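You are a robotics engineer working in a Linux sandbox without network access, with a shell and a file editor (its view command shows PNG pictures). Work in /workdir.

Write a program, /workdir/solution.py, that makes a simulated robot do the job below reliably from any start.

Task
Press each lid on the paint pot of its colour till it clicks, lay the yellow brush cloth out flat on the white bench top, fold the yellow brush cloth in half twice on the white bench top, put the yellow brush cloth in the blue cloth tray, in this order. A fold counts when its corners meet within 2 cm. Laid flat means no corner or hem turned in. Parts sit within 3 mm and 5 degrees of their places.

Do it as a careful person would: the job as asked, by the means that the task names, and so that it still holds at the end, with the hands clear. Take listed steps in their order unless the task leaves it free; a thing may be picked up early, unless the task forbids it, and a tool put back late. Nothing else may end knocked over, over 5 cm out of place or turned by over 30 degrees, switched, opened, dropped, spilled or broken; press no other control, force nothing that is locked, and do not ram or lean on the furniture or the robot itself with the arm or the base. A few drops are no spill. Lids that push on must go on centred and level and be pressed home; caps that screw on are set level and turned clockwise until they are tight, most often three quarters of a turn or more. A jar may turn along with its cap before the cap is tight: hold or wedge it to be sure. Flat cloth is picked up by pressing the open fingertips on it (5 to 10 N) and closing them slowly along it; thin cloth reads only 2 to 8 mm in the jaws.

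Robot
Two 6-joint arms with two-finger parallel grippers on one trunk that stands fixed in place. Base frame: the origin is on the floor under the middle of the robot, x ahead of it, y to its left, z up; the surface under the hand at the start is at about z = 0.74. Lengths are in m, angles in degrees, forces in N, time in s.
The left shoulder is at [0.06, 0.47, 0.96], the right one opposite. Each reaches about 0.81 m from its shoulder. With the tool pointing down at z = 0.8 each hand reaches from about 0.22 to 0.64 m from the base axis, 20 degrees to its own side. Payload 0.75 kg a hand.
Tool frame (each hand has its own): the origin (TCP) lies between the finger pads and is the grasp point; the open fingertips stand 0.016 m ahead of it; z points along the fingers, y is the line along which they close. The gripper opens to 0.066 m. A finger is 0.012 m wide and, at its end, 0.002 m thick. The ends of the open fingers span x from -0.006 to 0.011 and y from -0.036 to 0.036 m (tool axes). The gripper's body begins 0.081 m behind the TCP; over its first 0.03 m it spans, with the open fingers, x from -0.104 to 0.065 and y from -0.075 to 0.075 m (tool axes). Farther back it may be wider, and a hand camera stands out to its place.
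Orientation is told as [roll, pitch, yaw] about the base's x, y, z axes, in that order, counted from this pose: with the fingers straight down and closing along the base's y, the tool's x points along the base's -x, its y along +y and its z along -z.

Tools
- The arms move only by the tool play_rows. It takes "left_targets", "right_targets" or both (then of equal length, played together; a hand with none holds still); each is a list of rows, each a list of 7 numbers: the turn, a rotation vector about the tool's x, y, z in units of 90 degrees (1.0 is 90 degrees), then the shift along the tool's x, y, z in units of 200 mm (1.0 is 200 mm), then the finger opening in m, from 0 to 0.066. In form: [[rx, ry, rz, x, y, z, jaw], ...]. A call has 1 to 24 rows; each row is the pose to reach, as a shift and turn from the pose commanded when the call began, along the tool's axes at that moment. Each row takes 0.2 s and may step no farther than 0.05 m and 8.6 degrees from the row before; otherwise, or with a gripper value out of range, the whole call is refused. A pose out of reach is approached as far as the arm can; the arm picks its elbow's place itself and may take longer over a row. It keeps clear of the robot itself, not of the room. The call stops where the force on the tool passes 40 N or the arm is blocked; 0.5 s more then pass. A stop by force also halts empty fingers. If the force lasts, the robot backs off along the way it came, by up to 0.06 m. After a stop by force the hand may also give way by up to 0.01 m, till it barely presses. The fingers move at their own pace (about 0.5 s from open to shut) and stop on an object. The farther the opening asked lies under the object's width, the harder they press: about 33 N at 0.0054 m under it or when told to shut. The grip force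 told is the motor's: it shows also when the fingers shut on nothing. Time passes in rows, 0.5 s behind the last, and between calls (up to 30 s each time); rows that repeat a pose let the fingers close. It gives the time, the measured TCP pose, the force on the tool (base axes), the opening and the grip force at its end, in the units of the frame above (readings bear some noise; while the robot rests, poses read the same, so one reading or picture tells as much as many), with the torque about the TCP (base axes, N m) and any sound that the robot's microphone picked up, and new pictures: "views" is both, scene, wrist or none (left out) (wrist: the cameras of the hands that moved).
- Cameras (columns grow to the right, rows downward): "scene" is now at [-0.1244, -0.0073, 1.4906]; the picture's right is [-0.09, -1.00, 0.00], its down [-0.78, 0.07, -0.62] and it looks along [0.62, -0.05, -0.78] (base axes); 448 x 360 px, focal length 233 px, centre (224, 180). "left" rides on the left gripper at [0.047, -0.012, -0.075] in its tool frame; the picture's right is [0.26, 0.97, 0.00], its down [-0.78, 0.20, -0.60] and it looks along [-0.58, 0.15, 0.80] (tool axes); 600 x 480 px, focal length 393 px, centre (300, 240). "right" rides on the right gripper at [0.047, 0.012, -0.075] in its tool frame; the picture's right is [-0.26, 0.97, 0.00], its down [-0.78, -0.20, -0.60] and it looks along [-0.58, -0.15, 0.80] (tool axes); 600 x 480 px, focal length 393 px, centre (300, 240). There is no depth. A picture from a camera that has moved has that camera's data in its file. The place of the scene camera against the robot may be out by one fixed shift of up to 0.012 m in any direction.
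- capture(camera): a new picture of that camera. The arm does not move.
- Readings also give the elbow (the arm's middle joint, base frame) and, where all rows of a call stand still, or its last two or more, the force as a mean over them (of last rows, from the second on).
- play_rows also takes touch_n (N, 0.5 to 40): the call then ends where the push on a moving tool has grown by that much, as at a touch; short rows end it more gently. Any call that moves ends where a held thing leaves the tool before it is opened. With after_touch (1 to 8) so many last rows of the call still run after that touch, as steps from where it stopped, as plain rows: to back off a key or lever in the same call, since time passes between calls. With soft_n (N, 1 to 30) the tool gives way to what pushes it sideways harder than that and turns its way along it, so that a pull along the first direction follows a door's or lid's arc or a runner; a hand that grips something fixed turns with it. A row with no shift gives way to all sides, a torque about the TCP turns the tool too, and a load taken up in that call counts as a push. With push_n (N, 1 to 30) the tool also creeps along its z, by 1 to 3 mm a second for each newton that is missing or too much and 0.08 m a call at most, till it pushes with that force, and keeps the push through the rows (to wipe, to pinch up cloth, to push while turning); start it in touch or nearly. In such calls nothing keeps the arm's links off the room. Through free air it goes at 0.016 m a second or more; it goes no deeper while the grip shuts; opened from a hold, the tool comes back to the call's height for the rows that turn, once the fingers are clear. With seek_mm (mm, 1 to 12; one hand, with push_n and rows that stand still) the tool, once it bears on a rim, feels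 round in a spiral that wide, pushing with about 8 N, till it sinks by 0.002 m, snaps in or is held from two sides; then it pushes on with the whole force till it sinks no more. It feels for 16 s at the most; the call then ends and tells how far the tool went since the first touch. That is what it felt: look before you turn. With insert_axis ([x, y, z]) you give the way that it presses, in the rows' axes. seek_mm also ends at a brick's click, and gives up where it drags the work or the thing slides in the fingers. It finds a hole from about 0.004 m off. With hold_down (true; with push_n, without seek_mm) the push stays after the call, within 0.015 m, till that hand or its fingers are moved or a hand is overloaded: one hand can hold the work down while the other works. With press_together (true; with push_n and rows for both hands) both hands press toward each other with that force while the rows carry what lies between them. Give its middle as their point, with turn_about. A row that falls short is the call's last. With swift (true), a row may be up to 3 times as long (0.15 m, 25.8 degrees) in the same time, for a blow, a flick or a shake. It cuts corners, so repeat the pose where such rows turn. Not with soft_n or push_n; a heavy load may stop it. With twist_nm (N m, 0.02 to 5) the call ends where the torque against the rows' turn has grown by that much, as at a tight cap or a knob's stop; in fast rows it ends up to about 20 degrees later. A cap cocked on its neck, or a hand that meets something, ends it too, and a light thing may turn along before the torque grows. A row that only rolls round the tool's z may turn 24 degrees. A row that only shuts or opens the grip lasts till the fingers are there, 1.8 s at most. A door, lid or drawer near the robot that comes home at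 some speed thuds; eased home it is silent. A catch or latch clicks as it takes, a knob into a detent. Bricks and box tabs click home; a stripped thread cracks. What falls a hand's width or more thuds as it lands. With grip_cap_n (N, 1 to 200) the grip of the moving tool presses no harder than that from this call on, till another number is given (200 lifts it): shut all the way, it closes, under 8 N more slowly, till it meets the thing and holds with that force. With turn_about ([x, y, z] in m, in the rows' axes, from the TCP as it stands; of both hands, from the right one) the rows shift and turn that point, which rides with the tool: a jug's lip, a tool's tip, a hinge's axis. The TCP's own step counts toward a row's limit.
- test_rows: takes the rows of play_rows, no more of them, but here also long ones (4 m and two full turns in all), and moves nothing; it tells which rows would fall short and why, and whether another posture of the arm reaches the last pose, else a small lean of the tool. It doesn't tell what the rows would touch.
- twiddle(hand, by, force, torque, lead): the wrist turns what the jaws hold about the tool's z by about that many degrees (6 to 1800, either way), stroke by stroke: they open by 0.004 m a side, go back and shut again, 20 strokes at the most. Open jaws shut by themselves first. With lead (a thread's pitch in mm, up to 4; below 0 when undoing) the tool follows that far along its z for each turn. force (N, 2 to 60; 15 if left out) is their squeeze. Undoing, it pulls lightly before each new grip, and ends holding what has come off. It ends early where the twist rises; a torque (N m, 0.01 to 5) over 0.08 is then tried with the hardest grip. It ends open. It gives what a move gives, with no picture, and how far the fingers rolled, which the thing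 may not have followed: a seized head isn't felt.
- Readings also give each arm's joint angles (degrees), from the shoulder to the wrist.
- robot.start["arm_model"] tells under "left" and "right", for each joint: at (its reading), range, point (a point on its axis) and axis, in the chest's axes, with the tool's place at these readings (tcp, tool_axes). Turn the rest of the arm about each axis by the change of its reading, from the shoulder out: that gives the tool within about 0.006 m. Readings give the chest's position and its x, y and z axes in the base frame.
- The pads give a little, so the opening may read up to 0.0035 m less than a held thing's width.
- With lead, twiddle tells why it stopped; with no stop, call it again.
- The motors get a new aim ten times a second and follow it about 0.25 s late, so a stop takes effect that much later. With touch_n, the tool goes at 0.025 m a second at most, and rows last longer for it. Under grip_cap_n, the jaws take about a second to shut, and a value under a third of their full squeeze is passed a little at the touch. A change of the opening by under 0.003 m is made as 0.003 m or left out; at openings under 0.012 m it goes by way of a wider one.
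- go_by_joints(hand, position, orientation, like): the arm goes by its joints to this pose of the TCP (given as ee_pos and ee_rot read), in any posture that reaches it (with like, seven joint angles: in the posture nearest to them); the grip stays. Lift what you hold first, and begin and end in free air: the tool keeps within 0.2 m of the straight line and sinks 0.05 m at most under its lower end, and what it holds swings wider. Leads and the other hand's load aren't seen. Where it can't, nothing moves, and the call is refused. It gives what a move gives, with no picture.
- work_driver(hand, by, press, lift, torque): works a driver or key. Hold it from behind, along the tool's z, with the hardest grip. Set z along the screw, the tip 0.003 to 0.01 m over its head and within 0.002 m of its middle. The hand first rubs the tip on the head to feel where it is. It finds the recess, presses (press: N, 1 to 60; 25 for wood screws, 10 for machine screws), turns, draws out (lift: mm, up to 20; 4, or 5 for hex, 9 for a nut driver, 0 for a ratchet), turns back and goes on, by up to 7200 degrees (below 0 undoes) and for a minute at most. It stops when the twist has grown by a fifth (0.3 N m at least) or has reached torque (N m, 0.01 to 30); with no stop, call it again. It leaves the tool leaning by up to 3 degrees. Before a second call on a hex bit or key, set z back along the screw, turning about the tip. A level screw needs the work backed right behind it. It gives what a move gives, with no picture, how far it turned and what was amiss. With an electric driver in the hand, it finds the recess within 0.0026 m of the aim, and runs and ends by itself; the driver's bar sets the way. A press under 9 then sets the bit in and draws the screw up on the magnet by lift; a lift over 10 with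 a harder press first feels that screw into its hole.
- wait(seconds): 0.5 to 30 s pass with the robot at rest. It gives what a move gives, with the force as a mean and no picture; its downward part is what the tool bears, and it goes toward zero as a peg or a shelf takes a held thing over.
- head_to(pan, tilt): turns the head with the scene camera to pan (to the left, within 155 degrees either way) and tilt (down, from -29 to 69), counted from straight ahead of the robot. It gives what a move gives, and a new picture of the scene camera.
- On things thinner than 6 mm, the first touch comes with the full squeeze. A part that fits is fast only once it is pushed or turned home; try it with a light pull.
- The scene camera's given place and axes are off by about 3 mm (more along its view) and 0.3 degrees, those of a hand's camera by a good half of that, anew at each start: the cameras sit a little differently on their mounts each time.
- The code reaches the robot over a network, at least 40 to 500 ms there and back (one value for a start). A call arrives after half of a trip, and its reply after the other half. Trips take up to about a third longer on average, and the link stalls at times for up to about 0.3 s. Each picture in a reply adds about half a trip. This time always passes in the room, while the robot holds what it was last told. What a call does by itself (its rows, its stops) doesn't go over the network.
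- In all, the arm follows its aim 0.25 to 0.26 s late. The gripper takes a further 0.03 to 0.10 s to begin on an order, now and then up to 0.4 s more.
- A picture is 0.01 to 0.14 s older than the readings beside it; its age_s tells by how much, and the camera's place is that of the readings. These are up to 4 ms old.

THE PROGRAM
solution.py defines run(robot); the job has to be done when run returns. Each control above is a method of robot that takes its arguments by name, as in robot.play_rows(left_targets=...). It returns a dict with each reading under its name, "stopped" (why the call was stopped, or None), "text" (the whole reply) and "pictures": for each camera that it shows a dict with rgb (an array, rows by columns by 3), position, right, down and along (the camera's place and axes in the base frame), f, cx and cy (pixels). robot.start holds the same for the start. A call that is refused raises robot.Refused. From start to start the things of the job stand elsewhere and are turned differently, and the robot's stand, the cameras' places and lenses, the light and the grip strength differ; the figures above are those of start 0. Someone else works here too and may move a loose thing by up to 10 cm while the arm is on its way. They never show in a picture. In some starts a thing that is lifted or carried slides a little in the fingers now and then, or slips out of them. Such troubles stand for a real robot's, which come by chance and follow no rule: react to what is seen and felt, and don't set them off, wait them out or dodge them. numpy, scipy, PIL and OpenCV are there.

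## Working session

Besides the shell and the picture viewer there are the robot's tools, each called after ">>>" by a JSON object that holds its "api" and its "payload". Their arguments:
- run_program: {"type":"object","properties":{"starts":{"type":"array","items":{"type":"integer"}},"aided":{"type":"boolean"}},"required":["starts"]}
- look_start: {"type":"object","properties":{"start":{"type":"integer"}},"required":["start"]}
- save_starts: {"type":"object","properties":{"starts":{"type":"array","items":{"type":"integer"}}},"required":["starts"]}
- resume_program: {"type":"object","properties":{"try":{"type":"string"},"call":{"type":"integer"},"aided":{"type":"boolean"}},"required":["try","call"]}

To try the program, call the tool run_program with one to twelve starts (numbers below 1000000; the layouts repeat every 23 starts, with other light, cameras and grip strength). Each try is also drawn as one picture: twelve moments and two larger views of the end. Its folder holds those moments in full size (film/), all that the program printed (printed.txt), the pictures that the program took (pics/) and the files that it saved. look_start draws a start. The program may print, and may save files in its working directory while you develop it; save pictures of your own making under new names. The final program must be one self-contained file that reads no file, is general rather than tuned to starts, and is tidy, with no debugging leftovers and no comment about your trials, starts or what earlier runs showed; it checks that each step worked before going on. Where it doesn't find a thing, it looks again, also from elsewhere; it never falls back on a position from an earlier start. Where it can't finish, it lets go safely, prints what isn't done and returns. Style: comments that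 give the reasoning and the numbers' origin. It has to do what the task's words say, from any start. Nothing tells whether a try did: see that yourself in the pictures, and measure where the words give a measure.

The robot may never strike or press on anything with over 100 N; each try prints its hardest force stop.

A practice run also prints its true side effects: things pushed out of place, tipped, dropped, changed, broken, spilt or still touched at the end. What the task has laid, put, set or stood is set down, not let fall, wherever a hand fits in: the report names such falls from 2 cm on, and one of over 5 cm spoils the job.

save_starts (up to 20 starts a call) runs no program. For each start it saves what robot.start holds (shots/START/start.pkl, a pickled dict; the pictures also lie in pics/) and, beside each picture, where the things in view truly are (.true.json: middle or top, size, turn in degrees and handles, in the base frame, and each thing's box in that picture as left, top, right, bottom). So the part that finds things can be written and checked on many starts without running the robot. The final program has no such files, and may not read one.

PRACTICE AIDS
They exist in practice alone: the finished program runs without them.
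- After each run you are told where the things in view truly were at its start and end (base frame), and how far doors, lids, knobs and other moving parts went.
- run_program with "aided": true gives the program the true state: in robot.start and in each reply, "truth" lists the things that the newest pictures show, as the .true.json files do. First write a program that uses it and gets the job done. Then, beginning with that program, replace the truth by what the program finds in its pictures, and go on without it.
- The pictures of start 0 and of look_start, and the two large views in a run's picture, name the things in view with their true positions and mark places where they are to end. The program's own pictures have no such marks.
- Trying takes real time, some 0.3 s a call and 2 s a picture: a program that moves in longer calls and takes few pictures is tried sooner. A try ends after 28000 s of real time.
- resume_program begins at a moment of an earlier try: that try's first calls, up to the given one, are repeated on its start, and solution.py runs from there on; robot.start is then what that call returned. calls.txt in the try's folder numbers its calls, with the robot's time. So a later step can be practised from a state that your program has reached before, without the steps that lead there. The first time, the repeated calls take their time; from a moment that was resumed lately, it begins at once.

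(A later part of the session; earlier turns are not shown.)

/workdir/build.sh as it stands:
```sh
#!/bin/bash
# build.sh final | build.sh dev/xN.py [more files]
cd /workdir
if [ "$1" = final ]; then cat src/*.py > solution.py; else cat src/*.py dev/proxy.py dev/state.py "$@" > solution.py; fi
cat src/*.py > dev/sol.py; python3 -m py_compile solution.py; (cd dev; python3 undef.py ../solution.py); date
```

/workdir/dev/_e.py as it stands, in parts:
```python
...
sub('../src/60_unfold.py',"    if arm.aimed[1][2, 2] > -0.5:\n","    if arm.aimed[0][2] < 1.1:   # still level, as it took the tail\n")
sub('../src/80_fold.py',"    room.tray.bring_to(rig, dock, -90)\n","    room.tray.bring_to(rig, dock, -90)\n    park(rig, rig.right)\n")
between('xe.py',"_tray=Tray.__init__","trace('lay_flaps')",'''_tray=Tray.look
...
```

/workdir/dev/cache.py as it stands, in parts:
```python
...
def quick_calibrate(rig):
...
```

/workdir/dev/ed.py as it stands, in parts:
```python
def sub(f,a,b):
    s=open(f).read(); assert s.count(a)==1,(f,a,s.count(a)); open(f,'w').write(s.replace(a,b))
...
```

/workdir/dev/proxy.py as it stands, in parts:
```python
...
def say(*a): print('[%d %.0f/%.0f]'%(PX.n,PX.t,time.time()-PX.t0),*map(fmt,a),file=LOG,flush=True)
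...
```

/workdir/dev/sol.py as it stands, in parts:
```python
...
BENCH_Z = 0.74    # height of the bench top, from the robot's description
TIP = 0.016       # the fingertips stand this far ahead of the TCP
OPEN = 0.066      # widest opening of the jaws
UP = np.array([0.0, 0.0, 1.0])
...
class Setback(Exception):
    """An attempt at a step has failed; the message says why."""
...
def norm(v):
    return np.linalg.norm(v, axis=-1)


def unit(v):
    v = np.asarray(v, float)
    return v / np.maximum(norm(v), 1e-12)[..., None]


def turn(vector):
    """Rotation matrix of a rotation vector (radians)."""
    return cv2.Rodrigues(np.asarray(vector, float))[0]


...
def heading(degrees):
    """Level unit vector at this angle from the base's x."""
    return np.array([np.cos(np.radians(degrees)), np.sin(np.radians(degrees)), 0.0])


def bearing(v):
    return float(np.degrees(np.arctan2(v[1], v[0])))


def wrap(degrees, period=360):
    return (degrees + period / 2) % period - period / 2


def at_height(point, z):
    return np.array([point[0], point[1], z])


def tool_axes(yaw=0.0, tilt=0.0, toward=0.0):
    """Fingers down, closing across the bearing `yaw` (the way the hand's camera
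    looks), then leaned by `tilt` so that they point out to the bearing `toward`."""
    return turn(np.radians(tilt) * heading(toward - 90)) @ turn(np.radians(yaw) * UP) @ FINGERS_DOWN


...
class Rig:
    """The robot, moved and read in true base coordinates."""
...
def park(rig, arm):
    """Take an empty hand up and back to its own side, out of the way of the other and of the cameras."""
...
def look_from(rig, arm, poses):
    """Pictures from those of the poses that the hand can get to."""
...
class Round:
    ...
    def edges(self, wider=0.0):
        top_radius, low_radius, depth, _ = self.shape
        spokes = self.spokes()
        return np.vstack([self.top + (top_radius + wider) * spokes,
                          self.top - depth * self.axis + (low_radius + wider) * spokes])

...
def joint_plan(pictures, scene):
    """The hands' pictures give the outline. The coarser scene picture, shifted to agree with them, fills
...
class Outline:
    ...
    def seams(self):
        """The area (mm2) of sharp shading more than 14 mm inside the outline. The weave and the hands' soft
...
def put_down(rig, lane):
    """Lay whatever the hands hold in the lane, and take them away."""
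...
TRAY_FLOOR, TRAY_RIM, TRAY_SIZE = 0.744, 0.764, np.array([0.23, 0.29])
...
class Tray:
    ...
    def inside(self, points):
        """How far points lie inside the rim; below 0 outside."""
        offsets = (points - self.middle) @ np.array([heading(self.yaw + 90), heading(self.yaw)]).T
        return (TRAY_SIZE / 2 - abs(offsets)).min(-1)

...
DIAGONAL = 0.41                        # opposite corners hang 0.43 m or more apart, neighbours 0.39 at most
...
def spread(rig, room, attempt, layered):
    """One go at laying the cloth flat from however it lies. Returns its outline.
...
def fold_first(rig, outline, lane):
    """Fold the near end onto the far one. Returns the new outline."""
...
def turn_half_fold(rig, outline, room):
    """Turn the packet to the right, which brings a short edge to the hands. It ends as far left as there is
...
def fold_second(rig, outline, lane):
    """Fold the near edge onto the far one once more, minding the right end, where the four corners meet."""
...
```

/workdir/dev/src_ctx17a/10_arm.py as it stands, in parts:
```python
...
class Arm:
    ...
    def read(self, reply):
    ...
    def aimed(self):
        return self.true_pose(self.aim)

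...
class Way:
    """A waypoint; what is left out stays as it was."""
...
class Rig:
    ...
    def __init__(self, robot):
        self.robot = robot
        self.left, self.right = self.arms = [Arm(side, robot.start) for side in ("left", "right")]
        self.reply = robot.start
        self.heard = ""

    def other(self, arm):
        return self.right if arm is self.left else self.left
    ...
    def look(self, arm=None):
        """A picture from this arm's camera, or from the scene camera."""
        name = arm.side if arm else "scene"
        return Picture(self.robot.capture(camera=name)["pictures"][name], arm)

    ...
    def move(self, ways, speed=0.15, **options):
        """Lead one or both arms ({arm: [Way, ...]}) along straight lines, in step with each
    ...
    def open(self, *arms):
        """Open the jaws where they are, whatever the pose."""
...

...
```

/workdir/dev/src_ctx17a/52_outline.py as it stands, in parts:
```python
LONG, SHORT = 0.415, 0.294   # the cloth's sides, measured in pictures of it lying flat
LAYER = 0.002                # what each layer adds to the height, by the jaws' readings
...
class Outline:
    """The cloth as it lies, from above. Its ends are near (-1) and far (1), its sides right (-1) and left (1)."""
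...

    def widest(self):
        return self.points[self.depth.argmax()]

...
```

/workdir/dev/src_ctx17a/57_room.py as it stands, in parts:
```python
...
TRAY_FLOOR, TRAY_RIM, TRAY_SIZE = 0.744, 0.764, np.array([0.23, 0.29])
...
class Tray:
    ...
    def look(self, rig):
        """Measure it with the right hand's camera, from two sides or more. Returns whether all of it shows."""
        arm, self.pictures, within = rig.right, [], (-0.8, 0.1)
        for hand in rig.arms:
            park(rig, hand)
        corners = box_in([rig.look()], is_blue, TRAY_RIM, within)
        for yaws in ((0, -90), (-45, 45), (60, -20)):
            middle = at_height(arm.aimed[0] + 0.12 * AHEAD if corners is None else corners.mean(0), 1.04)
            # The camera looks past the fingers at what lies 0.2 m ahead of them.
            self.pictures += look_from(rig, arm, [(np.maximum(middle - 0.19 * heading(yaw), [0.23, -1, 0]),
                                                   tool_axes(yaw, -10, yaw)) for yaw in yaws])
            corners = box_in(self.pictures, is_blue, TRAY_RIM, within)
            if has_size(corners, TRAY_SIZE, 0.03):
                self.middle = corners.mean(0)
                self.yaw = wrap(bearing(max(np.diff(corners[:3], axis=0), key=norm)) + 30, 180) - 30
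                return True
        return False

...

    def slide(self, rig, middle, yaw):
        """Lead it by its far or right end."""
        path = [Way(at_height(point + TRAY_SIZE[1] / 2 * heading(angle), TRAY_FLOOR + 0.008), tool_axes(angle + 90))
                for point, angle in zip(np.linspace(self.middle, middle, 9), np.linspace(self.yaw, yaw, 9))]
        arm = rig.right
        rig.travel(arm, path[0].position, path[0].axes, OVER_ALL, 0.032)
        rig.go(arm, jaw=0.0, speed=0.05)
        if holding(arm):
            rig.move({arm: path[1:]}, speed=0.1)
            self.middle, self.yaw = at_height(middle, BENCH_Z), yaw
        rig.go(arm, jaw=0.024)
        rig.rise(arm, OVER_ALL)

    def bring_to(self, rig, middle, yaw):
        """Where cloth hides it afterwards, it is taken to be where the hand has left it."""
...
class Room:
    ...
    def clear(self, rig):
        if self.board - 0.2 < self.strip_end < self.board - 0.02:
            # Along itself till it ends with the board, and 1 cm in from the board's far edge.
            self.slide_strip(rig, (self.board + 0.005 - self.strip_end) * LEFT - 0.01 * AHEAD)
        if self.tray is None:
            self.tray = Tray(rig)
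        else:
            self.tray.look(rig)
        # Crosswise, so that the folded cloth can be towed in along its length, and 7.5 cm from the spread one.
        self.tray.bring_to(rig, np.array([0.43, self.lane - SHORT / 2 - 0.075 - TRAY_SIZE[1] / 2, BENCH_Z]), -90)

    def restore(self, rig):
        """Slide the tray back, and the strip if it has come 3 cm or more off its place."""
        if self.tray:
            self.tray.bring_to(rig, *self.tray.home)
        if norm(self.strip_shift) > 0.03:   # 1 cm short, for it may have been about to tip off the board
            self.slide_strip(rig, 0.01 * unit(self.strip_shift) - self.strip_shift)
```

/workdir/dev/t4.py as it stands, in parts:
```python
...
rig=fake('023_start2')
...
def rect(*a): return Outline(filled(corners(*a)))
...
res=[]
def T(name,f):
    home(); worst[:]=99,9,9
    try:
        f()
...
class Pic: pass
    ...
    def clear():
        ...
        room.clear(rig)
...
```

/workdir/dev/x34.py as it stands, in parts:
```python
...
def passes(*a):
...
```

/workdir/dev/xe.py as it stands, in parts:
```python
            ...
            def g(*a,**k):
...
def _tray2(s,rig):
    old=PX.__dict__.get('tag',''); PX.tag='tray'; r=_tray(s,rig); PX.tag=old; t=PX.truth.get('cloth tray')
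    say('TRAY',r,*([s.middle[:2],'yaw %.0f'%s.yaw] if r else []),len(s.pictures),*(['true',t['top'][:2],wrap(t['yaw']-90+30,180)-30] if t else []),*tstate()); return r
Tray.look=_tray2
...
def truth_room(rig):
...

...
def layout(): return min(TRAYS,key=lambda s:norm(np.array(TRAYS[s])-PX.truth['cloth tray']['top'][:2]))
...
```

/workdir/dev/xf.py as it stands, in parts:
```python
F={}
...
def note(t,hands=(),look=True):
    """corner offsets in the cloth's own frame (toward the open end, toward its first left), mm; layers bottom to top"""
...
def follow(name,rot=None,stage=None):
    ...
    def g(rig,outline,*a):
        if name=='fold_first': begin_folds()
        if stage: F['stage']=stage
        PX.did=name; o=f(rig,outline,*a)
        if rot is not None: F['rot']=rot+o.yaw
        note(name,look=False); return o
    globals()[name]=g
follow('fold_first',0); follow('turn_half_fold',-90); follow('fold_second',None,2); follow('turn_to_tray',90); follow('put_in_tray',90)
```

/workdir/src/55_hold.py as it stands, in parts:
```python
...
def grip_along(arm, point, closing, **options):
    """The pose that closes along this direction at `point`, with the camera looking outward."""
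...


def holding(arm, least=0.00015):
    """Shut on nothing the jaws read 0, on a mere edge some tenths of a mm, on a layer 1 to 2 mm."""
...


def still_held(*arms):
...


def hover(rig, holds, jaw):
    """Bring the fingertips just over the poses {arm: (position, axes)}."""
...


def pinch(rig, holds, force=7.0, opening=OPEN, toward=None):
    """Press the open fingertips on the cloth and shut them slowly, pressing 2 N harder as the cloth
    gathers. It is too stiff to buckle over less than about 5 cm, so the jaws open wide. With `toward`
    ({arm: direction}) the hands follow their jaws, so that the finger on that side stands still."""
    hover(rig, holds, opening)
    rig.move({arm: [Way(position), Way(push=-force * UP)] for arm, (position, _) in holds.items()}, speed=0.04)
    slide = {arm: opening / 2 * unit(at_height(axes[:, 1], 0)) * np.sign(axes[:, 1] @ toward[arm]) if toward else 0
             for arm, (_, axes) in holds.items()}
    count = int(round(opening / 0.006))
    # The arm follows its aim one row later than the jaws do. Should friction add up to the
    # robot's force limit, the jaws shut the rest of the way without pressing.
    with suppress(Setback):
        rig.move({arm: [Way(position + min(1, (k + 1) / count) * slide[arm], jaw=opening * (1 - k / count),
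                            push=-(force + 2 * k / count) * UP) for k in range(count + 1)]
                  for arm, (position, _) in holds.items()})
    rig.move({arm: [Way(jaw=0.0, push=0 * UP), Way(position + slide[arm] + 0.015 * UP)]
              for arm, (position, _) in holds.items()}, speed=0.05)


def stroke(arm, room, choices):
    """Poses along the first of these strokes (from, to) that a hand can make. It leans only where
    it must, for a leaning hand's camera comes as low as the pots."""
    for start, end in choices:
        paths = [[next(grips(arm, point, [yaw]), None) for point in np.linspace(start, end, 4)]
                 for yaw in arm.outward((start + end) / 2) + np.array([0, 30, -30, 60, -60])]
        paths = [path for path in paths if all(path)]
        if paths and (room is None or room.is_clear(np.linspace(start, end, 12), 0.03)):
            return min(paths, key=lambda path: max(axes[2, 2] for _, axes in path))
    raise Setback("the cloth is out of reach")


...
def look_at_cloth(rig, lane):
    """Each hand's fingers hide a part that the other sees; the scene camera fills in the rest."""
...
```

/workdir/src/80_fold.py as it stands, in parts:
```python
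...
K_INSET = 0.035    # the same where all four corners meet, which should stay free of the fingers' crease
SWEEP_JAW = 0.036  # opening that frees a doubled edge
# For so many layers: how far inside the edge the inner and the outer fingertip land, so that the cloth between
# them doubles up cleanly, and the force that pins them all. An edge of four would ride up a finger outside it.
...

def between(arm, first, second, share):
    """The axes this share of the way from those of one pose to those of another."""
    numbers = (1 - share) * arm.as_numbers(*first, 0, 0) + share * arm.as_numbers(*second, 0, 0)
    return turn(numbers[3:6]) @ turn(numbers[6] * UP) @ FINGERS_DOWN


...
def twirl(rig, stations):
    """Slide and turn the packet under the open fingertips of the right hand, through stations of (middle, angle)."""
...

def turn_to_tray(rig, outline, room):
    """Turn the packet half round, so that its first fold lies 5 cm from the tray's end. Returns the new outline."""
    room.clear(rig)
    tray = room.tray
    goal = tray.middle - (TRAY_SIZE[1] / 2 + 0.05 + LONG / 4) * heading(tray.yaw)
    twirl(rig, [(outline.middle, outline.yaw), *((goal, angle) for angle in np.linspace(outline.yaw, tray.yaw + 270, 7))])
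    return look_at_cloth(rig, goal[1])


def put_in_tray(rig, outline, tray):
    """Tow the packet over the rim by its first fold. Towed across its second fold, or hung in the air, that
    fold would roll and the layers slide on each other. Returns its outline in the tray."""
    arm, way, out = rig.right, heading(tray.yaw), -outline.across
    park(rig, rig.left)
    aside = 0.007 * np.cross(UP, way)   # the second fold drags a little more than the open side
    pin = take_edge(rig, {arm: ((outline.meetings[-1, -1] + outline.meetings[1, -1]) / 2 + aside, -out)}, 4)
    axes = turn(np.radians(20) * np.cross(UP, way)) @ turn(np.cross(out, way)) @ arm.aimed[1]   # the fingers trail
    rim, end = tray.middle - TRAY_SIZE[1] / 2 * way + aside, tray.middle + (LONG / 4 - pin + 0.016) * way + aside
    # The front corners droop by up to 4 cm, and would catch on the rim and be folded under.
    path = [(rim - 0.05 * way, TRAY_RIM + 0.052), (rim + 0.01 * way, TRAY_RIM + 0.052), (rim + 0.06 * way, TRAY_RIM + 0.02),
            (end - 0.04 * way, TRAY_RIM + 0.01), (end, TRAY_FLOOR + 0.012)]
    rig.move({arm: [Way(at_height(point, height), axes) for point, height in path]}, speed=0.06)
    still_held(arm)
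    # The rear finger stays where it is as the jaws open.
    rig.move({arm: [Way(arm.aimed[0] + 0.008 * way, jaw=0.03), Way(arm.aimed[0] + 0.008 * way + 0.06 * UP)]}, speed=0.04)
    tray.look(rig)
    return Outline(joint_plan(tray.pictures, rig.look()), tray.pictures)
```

View /workdir/dev/a.png

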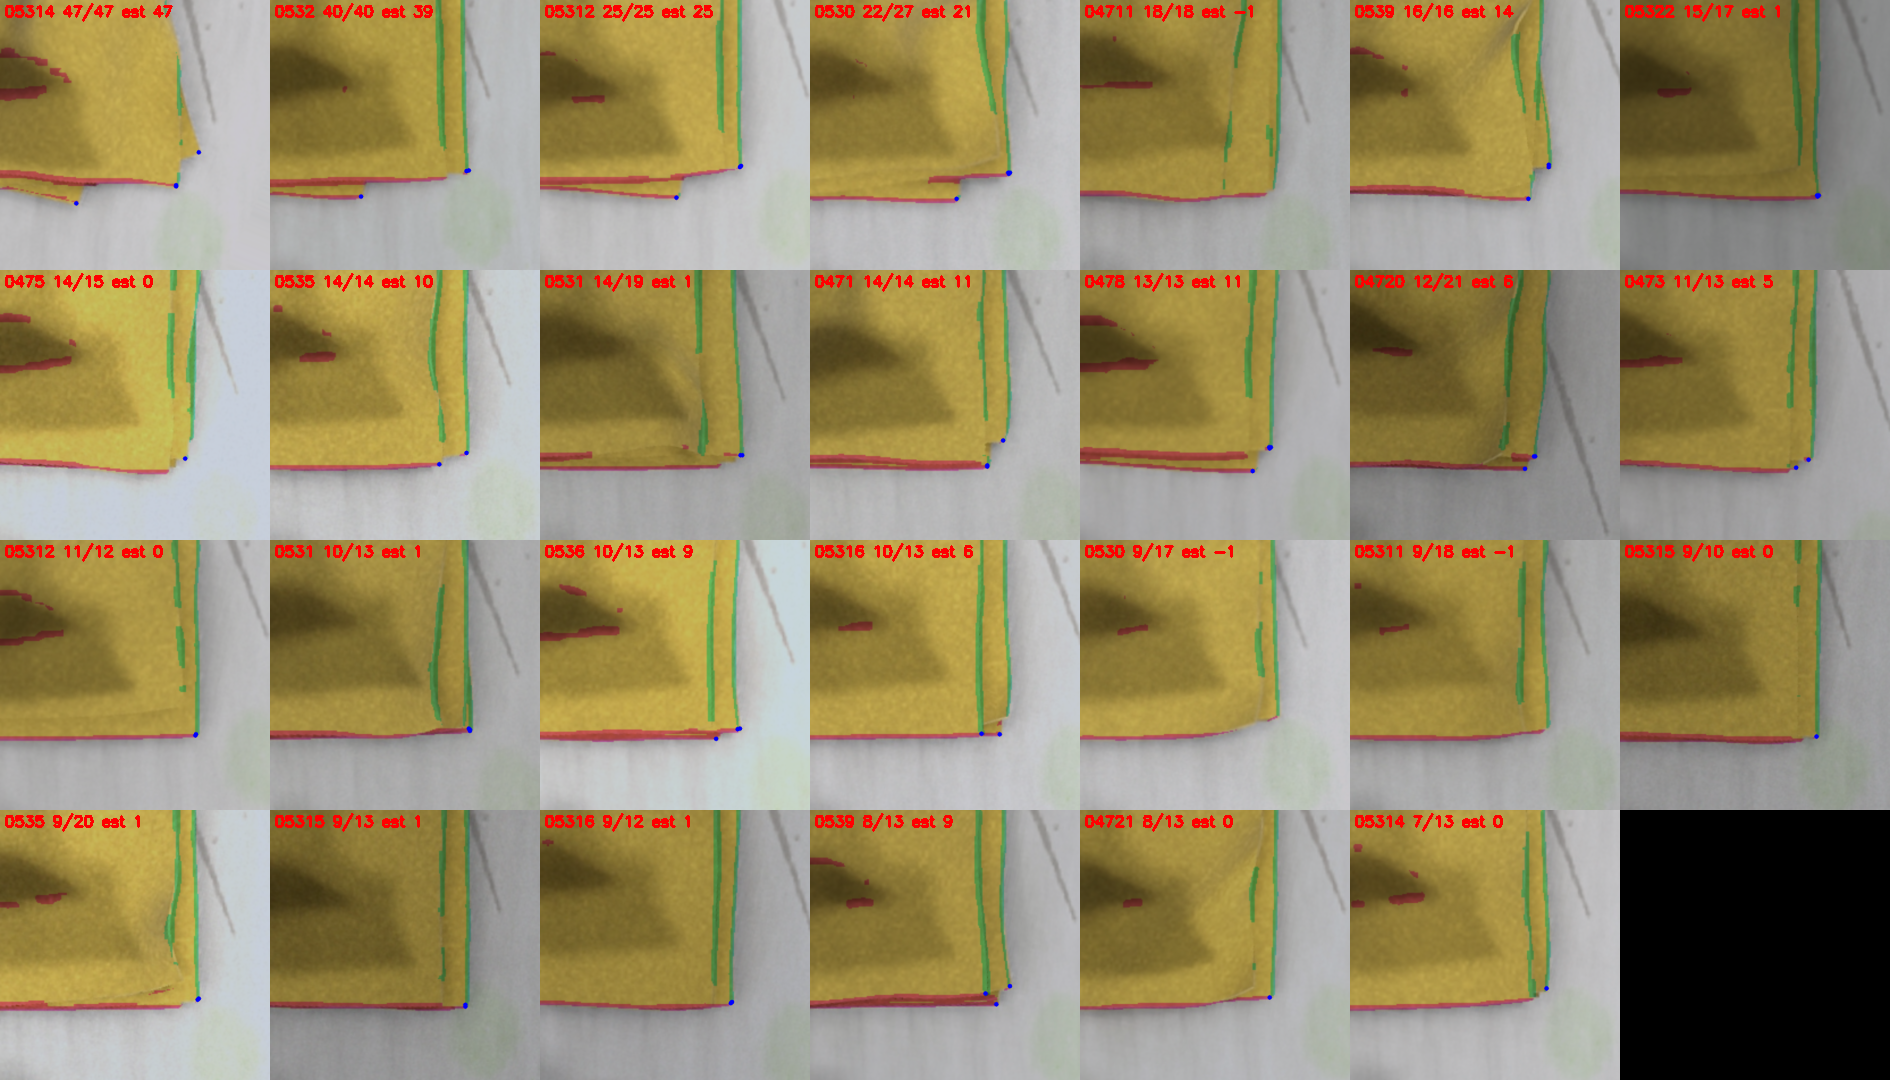

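```bash
cd /workdir && cp -r src dev/src_ctx18a && cat dev/ed.py && python3 - <<'EOF'
import sys; sys.path.insert(0,'dev')
from ed import *
# ---- pinch with a constant step between the fingertips
between('src/55_hold.py','def pinch(','def stroke(','''def pinch(rig, holds, force=7.0, opening=OPEN, toward=None, step=0.0):
    """Press the open fingertips on the cloth and shut them slowly, pressing 2 N harder as the cloth
    gathers. It is too stiff to buckle over less than about 5 cm, so the jaws open wide. With `toward`
    ({arm: direction}) the hands follow their jaws, so that the finger on that side stands still, and
    they tilt so that it stays `step` higher than the other, till the two are 2 cm apart."""
    def pose(arm, shut):
        position, axes = holds[arm]
        way = unit(at_height(axes[:, 1], 0)) * np.sign(axes[:, 1] @ toward[arm]) if toward else np.zeros(3)
        tilt = step / max(opening * (1 - shut), 0.02)
        return position + shut * opening / 2 * way + step / 2 * UP, turn(tilt * np.cross(way, UP)) @ axes

    force, count = min(force, rig.firmest), int(round(opening / 0.006))
    hover(rig, {arm: pose(arm, 0) for arm in holds}, opening)
    try:
        rig.move({arm: [Way(*pose(arm, 0)), Way(push=-force * UP)] for arm in holds}, speed=0.04)
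        # The arm follows its aim one row later than the jaws do.
        rig.move({arm: [Way(*pose(arm, min(1, (k + 1) / count)), opening * (1 - k / count),
                            -(force + 2 * k / count) * UP) for k in range(count + 1)] for arm in holds})
    except Setback:   # the joints' friction has added up to the robot's force limit
        rig.firmest = max(rig.firmest - 4, 12)
    rig.move({arm: [Way(jaw=0.0, push=0 * UP), Way(pose(arm, 1)[0] + 0.015 * UP)] for arm in holds}, speed=0.05)


''')
sub('src/10_arm.py','''        self.heard = ""
''','''        self.heard = ""
        self.firmest = 20.0   # N; the hardest push that stays under the robot's own force limit
''')
between('src/80_fold.py','# For so many layers','def between(','''# For so many layers: how far inside the edge the inner fingertip lands, so that the cloth between the fingers
# doubles up cleanly; the force that pins them all; and the step up to that fingertip from the one on the bench.
PINS = {1: (0.042, 12.0, 0.0), 2: (0.045, 20.0, 0.0012), 4: (0.05, 16.0, 0.004)}


def take_edge(rig, edges, layers, lean=0):
    """At each of {arm: (point of an edge, way into the cloth)} one fingertip pins the cloth, and the other
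    shoves the edge up against the first, from 12 mm outside it. That takes all layers, and a known length."""
    length, force, step = PINS[layers]
    for pin in length + np.array([0, -0.005, 0.004]):
        opening = pin + 0.012
        holds = {arm: grip_along(arm, point + (pin - opening / 2) * inward, inward, leans=range(lean, 45, 5))
                 for arm, (point, inward) in edges.items()}
        pinch(rig, holds, force, opening, {arm: inward for arm, (_, inward) in edges.items()}, step)
        # Jaws that stay wide on a single layer have jammed on cloth that lies across them, and would lose it.
        if all(holding(arm, 0.001) and arm.width < (0.007 if layers == 1 else 0.017) for arm in edges):
            return pin
        rig.move({arm: [Way(position + step * UP, axes, opening)] for arm, (position, axes) in holds.items()}, speed=0.06)
    raise Setback("an edge escapes the fingers")


''')
s=open('src/80_fold.py').read(); s=s[:s.index('def turn_to_tray(')]+'''def turn_to_tray(rig, outline, room):
    """Turn the packet to lie like the tray, with its closed corner 3 cm before the tray's. Returns the new outline."""
    room.clear(rig)
    entry, way = room.tray.entry()
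    goal = entry - (DIAGONAL / 2 + 0.03) * way
    angles = np.linspace(outline.yaw, room.tray.yaw + 90, 7)
    twirl(rig, [(outline.middle, outline.yaw), *((goal, angle) for angle in angles)])
    return look_at_cloth(rig, goal[1])


def put_in_tray(rig, outline, tray):
    """Tow the packet in along its diagonal, by the corner where its folds meet. All four layers hang together there,
    and its edges cross the rim squarely. Held by a side, it buckles, catches on the rim or leaves a layer behind.
    Returns its outline in the tray."""
    arm, (entry, way) = rig.right, tray.entry()
    park(rig, rig.left)
    inward = unit(outline.middle - outline.meetings[outline.foremost(way)])
    pin = take_edge(rig, {arm: (outline.middle + ((outline.points - outline.middle) @ inward).min() * inward, inward)}, 4)
    axes = turn(np.radians(19) * np.cross(UP, way)) @ arm.aimed[1]   # the fingers trail, by 30 degrees in all
    end = tray.middle + (DIAGONAL / 2 - pin + 0.005) * way
    # Carried high, only the tail rubs over the rim.
    path = [(arm.aimed[0] + 0.02 * way, 0.03), (entry, TOW[0]), (entry + 0.08 * way, TOW[1]), (entry + 0.15 * way, TOW[1]),
            (end - 0.065 * way, TOW[2]), (end - 0.025 * way, 0.012), (end, -0.008)]
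    rig.move({arm: [Way(at_height(point, TRAY_RIM + height), axes) for point, height in path]}, speed=0.12)
    still_held(arm)
    # The rear finger stays where it is as the jaws open.
    rig.move({arm: [Way(arm.aimed[0] + 0.008 * way, jaw=0.03), Way(arm.aimed[0] + 0.008 * way + 0.06 * UP)]}, speed=0.04)
    tray.look(rig)
    return Outline(joint_plan(tray.pictures, rig.look()), tray.pictures)


def corner_views(rig, outline, way, level):
    """Close pictures of the packet's corner that points this way: from above, and from 27 degrees outside.
    Returns them, the corner, and the directions of its sides."""
    end, side = outline.foremost(way)
    corner, sides = at_height(outline.meetings[end, side], level + 2 * LAYER), (end * outline.ahead, side * outline.across)
    yaw, poses = bearing(-sum(sides)), []
    for lean in (-20, 5):   # the camera sees past the fingers what lies 22 degrees ahead of them
        axes, slant = tool_axes(yaw, lean, yaw), np.radians(lean + 22)
        camera = corner - 0.015 * sum(sides) + 0.17 * (np.cos(slant) * UP - np.sin(slant) * heading(yaw))
        poses.append((camera - axes @ [0.047, 0, -0.075 - TIP], axes))
    park(rig, rig.left)
    return look_from(rig, rig.right, poses), corner, sides
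'''
s=s.replace('''SWEEP_JAW = 0.036''','''DIAGONAL = np.hypot(LONG, SHORT) / 2   # of the packet
TOW = [0.045, 0.065, 0.04]
SWEEP_JAW = 0.036''')
open('src/80_fold.py','w').write(s)
sub('src/52_outline.py','''    def widest(self):''','''    def foremost(self, way):
        """(end, side) of the corner that points this way."""
        return max(self.meetings, key=lambda key: self.meetings[key] @ way)

    def widest(self):''')
sub('src/57_room.py','+ 30, 180) - 30','- 10, 180) + 10')
sub('src/57_room.py','''    def slide(self, rig, middle, yaw):
        """Lead it by its far or right end."""''','''    def entry(self):
        """Its far left corner, and the way from there along the diagonal of a folded cloth that lies in it."""
        along, across = heading(self.yaw), heading(self.yaw + 90)
        return self.middle + TRAY_SIZE @ [across, along] / 2, -unit(LONG * along + SHORT * across)

    def slide(self, rig, middle, yaw):
        """Lead it by its far end."""''')
between('src/57_room.py','        # Crosswise, so that','    def restore(','''        # The corner that the folded cloth is towed over points at the lane, and stays 7 cm from the spread one.
        self.tray.bring_to(rig, np.array([0.43, self.lane - SHORT / 2 - 0.07 - norm(TRAY_SIZE) / 2, BENCH_Z]), 40)

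''')
s=open('dev/xe.py').read().replace("wrap(t['yaw']-90+30,180)-30","wrap(t['yaw']-100,180)+10"); open('dev/xe.py','w').write(s)
s=open('dev/xf.py').read()
s=s.replace("        if rot is not None: F['rot']=rot+o.yaw\n","        if rot is not None: F['rot']=rot+(o.yaw if rot!=-230 else wrap(o.yaw-40,90)+40)\n").replace("follow('turn_to_tray',90); follow('put_in_tray',90)","follow('turn_to_tray',-230); follow('put_in_tray',-230)")
s=s.replace("rot!=-230","rot!=0.5").replace("-230","0.5")
open('dev/xf.py','w').write(s)
EOF
grep -n "def sub" -A8 dev/ed.py | head -0; sed -n '/^def follow/,$p' dev/xf.py; cat dev/t4.py | cut -c1-260
```

```text
def sub(f,a,b):
    s=open(f).read(); assert s.count(a)==1,(f,a,s.count(a)); open(f,'w').write(s.replace(a,b))
def between(f,a,b,new):
    s=open(f).read(); i=s.index(a); j=s.index(b,i) if b else len(s); open(f,'w').write(s[:i]+new+s[j:])
def follow(name,rot=None,stage=None):
    f=globals()[name]
    def g(rig,outline,*a):
        if name=='fold_first': begin_folds()
        if stage: F['stage']=stage
        PX.did=name; o=f(rig,outline,*a)
        if rot is not None: F['rot']=rot+(o.yaw if rot!=0.5 else wrap(o.yaw-40,90)+40)
        note(name,look=False); return o
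    globals()[name]=g
follow('fold_first',0); follow('turn_half_fold',-90); follow('fold_second',None,2); follow('turn_to_tray',0.5); follow('put_in_tray',0.5)
from fake import *
from lay2 import things,rect as trect
import sol,sys,traceback
rig=fake('023_start2')
rig.settle=lambda *a,**k:0
def swing_to(arm,q,h):
    rig.keep_apart({arm:np.linspace(arm.aim,q,20)}); arm.aim=arm.q=q
rig.swing_to=swing_to
worst=[99,9,9]
def play(rows,**k):
    for a,r in rows.items():
        a.command,a.jaw,a.aim,a.push=r[-1]; a.q=a.aim; a.width=.002 if a.jaw==0 else a.jaw
        p=[np.degrees(x[2][4]) for x in r]; worst[0]=min(worst[0],min(np.abs(p)))
        for x in r:
            p,ax=a.true_pose(x[2]); b=p+BODY@ax.T; worst[2]=min(worst[2],(balls(p,ax)[2:,2]-BALLS[2:,3]).min())
            if not np.all((b[:,0]>ROBOT_FRONT)|(b[:,2]>ROBOT_FRONT_TOP)): print('BODY',a.side,p.round(3)); break
    worst[1]=min(worst[1],gap(rig.left.aimed,rig.right.aimed))
rig.play=play
def filled(corners):
    return cv2.fillPoly(np.zeros(PLAN.shape,np.uint8),[np.round(PLAN.cells(corners)).astype(np.int32)],1)>0
def corners(x0,x1,y,w,yaw=0):
    c=np.array([(x0+x1)/2,y,0]); return np.array([c+i*heading(yaw)*(x1-x0)/2+j*heading(yaw+90)*w/2 for i,j in((1,1),(1,-1),(-1,-1),(-1,1))])
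def rect(*a): return Outline(filled(corners(*a)))
def home():
    for a in rig.arms: a.aim=a.q=a.joints_for(np.array([.38,y+a.sign*.3,1.04]),side_on(a,-10)); a.jaw=OPEN
res=[]
def T(name,f):
    home(); worst[:]=99,9,9
    try:
        f()
        if worst[0]<12 or worst[1]<.008 or worst[2]<.783: res.append('%s p%.0f g%.3f b%.3f'%(name,*worst))
    except Setback as e: res.append('%s FAIL %s %s'%(name,str(e)[:22],' '.join('%s:%d'%(x.name,x.lineno) for x in traceback.extract_tb(e.__traceback__)[2:4])))
def shut(*arms):
    for a in arms or rig.arms: a.jaw=0;a.width=.002
S={}
class Pic: pass
rig.look=lambda a=None:(S.setdefault('looks',[]).append(a),Pic())[1]
sol.box_in=lambda *a:S['tray']
sol.cloth_plan=lambda *a,**k:(S['mask'],None)
def lac(r,l):
    rig.move({arm:[Way(at_height(arm.aimed[0],max(arm.aimed[0][2],.9)),jaw=OPEN)] for arm in rig.arms})
    for arm in sorted(rig.arms,key=lambda arm:-arm.sign*(arm.aimed[0][1]-l)): rig.swing(arm,[.38,l+arm.sign*.3,1.04],side_on(arm,-10))
    return S['next']
sol.look_at_cloth=lac
def tail(r,arm):
    h=r.other(arm); t=h.position-S['L'][0]*UP; return ((arm.position,unit(t-arm.position)),True) if abs(t[2]-.915)<.16 else (None,False)
sol.sight_tail=tail
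_tt=sol.take_tail
def tt(*a):
    r=_tt(*a); S['L'].pop(0); return r
sol.take_tail=tt
_ca=sol.far_corners; VIEWS=[]
def ca(r,lane):
    c=_ca(r,lane)
    for a in r.arms:
        p,ax=a.aimed; cam=p+ax@[.047,-.012*a.sign,-.091]; C=ax@np.array([[.26*a.sign,.97,0],[-.78,.2*a.sign,-.6],[-.58,.15*a.sign,.8]]).T
        def px(P): l=(P-cam)@C; return (l[...,:2]/l[...,2:].clip(.001)*393+[300,240]).clip(-3000,3000).astype(np.int32)
        VIEWS.append([px(c[r.other(a)]+d).tolist() for d in ([0,0,0],[.03,0,0],[0,.03,0],[0,-.03,0])])
    return c
sol.far_corners=ca
sol.hanging_widths=lambda *a:np.array([S['W'].pop(0)])
_sl=Tray.slide
def sl(t,r,m,yaw):
    _sl(t,r,m,yaw); S['tray']=trect(dict(top=t.middle,centre=t.middle,yaw=yaw+90,size=[.23,.29]))
Tray.slide=sl
for s in map(int,sys.argv[1:]):
    res.clear(); Tt=things(s); t=dict(Tt['cloth tray']); t['size']=[.23,.29]; S['tray']=trect(t); st=Tt['paint pot strip']
    pots={c:Round(POT,np.array(st['centre'])+[0,0,.017]+k*.0595*heading(st['yaw'])) for c,k in zip(COLOURS,(-1.5,-.5,.5,1.5))}
    room=Room(pots,trect(Tt['paint pot board'])[:,1].min()); y=-.05
    def clear():
        sol.measure_lid=lambda r,a,c,g:(look_aslant(r,a,g.top,a.outward(g.top)+np.array([10,40,70,100])),look_aslant(r,a,g.top,a.outward(g.top)-np.array([60,40,90,20])),g)[2]
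        def fr(g,*a): g.score=1; return g
        sol.fit_round=fr; sol.centre_round=fr; sol.holds_lid=lambda a:True
        room.clear(rig)
    T('clear',clear); y=room.lane
    for yaw in(-5,0,5):
        S['next']=rect(.27,.48,y,.298); S['mask']=filled(corners(.2,.49,y,.295,yaw))
        T('f1 %d'%yaw,lambda:fold_first(rig,rect(.272,.687,y,.295,yaw),y))
        c=min(room.left-.004,.095)-.112
        for dx in(-.015,0.02):
            T('turn %d %.2f'%(yaw,dx),lambda:turn_half_fold(rig,rect(.268+dx,.48+dx,y+.01,.298,yaw),room))
        for dx,dy in((-.006,0),(.012,-.015)):
            T('f2 %d %.2f'%(yaw,dx),lambda:fold_second(rig,rect(.272+dx,.567+dx,c+dy,.208,yaw+3),y))
        T('dock %d'%yaw,lambda:turn_to_tray(rig,rect(.415,.57,c,.21,yaw+6),room))
        sol.joint_plan=lambda *a:filled(corners(.35,.5,-.45,.21))
        T('tray %d'%yaw,lambda:put_in_tray(rig,rect(.354+yaw*.002,.507+yaw*.002,y-.068,.21,yaw),room.tray))
        if s: continue
        for k in range(4): S['W']=[.2]*k+[.29]; T('lay%d'%k,lambda:(take_near_end(rig,rect(.272,.687,y,.295,yaw)),lay_out(rig,y,*hold_up(rig,y))))
        T('edge',lambda:straighten(rig,rect(.22,.61,y,.295,yaw),room))
    for a in rig.arms*(s==0):
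      for L in([.3,.46],[.25,.46],[.2,.46],[.13,.46]):
        S['L']=list(L); T('diag'+a.side[0]+str(L[0]),lambda:(park(rig,rig.other(a)),rig.go(a,[.4,-.05,.8],facing(a,[.4,-.05])),shut(a),hold_diagonal(rig,a,y)))
    S['W']=[.2]*4
    if s==0: T('leave',lambda:(take_near_end(rig,rect(.272,.687,y,.295,0)),hold_up(rig,y),lead(rig,([HANG[0],y,1.32],abreast(rig,.2,25)),speed=.2),leave_to(rig,rig.right)))
    for a in rig.arms: T('down1',lambda:(shut(a),put_down(rig,y)))
    T('down2',lambda:(shut(),put_down(rig,y))); T('restore',lambda:room.restore(rig))
    print(s,'lane %.3f left %.3f'%(y,room.left),'strip',room.strip_shift.round(3),*res,sep=' | ')
```

```bash
cd /workdir && python3 - <<'EOF'
import sys; sys.path.insert(0,'dev')
from ed import *
sub('dev/t4.py',"""        T('tray %d'%yaw,lambda:put_in_tray(rig,rect(.354+yaw*.002,.507+yaw*.002,y-.068,.21,yaw),room.tray))
""","""        en,wy=room.tray.entry(); g=en-.157*wy
        T('tray %d'%yaw,lambda:put_in_tray(rig,rect(g[0]-.104+yaw*.002,g[0]+.104+yaw*.002,g[1],.15,40+yaw),room.tray))
        def views(o,w):
            n=len(corner_views(rig,o,w,BENCH_Z)[0])
            if n<2: res.append('views %d'%n)
        T('vb',lambda:views(rect(.27+yaw*.002,.42+yaw*.002,c,.21,yaw),heading(-50))); m=room.tray.middle
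        T('vt',lambda:views(rect(m[0]-.104,m[0]+.104,m[1],.15,40+2*yaw),-wy))
""")
EOF
cat > dev/x37.py <<'EOF'
def views(rig,o,way,level,t):
    PX.tag='above'+t
    try: P,c,s=corner_views(rig,o,way,level); say('VIEWS',t,len(P),'corner',c.round(4).tolist(),'sides',np.round(s,4).tolist())
    finally: PX.tag=''
def main(robot):
    CAP[0]=1500
    rig=Rig(robot); k=layout(); cycle=0; layered=False
    quick_calibrate(rig); room=truth_room(rig)
    for attempt in range(20):
        try:
            was,layered=layered,False
            room.clear(rig); o=spread(rig,room,attempt,was); layered=True
            cycle+=1; v=((0,1,2,5,6,9,11,12,14,15,16,22).index(k)+cycle)%2; TOW[:]=[(.045,.065,.04),(.03,.035,.022)][v]; say('VARIANT',k,TOW)
            o=fold_first(rig,o,room.lane); passes(o,(LONG/2-.002,SHORT+.002),80)
            if F['flat']>.03: raise Setback('bad fold 1')
            o=turn_half_fold(rig,o,room)
            o=fold_second(rig,o,room.lane); passes(o,(SHORT/2+.002,LONG/2),400)
            if F['flat']>.06: raise Setback('bad fold 2')
            views(rig,o,heading(-50),BENCH_Z,'bench')
            o=turn_to_tray(rig,o,room)
            o=put_in_tray(rig,o,room.tray); say('INTRAY',(o.size*1000).round(),'yaw %.0f'%o.yaw,'inside %.3f'%room.tray.inside(o.points).min(),'seams',o.seams()); views(rig,o,-room.tray.entry()[1],TRAY_FLOOR,'tray')
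            room.restore(rig); note('restored'); put_down(rig,room.lane); say('RESTORED'); return
        except Setback: pass
        except robot.Refused as e: say('REFUSED',e)
        except (KeyError,ValueError,IndexError,TypeError) as e: say('Error',traceback.format_exc()[-600:])
        put_down(rig,room.lane)
EOF
./build.sh dev/trace.py dev/cache.py dev/xe.py dev/xf.py dev/x34.py dev/x37.py | grep -v "^long"; cd dev; timeout 500 python3 t4.py 1 3 6 13 20 2>&1 | cut -c1-600
```

```text
undefined close_up in main
unused: ['JOB', 'builtins', 'os', 'resumed', 'tag', 'truth_line']
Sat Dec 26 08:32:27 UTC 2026
1 | lane -0.085 left 0.110 | strip | [0. 0. 0.]
3 | lane -0.104 left 0.009 | strip | [-0.001  0.01   0.   ]
6 | lane -0.085 left 0.106 | strip | [0. 0. 0.]
13 | lane -0.099 left 0.033 | strip | [-0.002  0.01   0.   ]
20 | lane -0.085 left 0.170 | strip | [0. 0. 0.]
```

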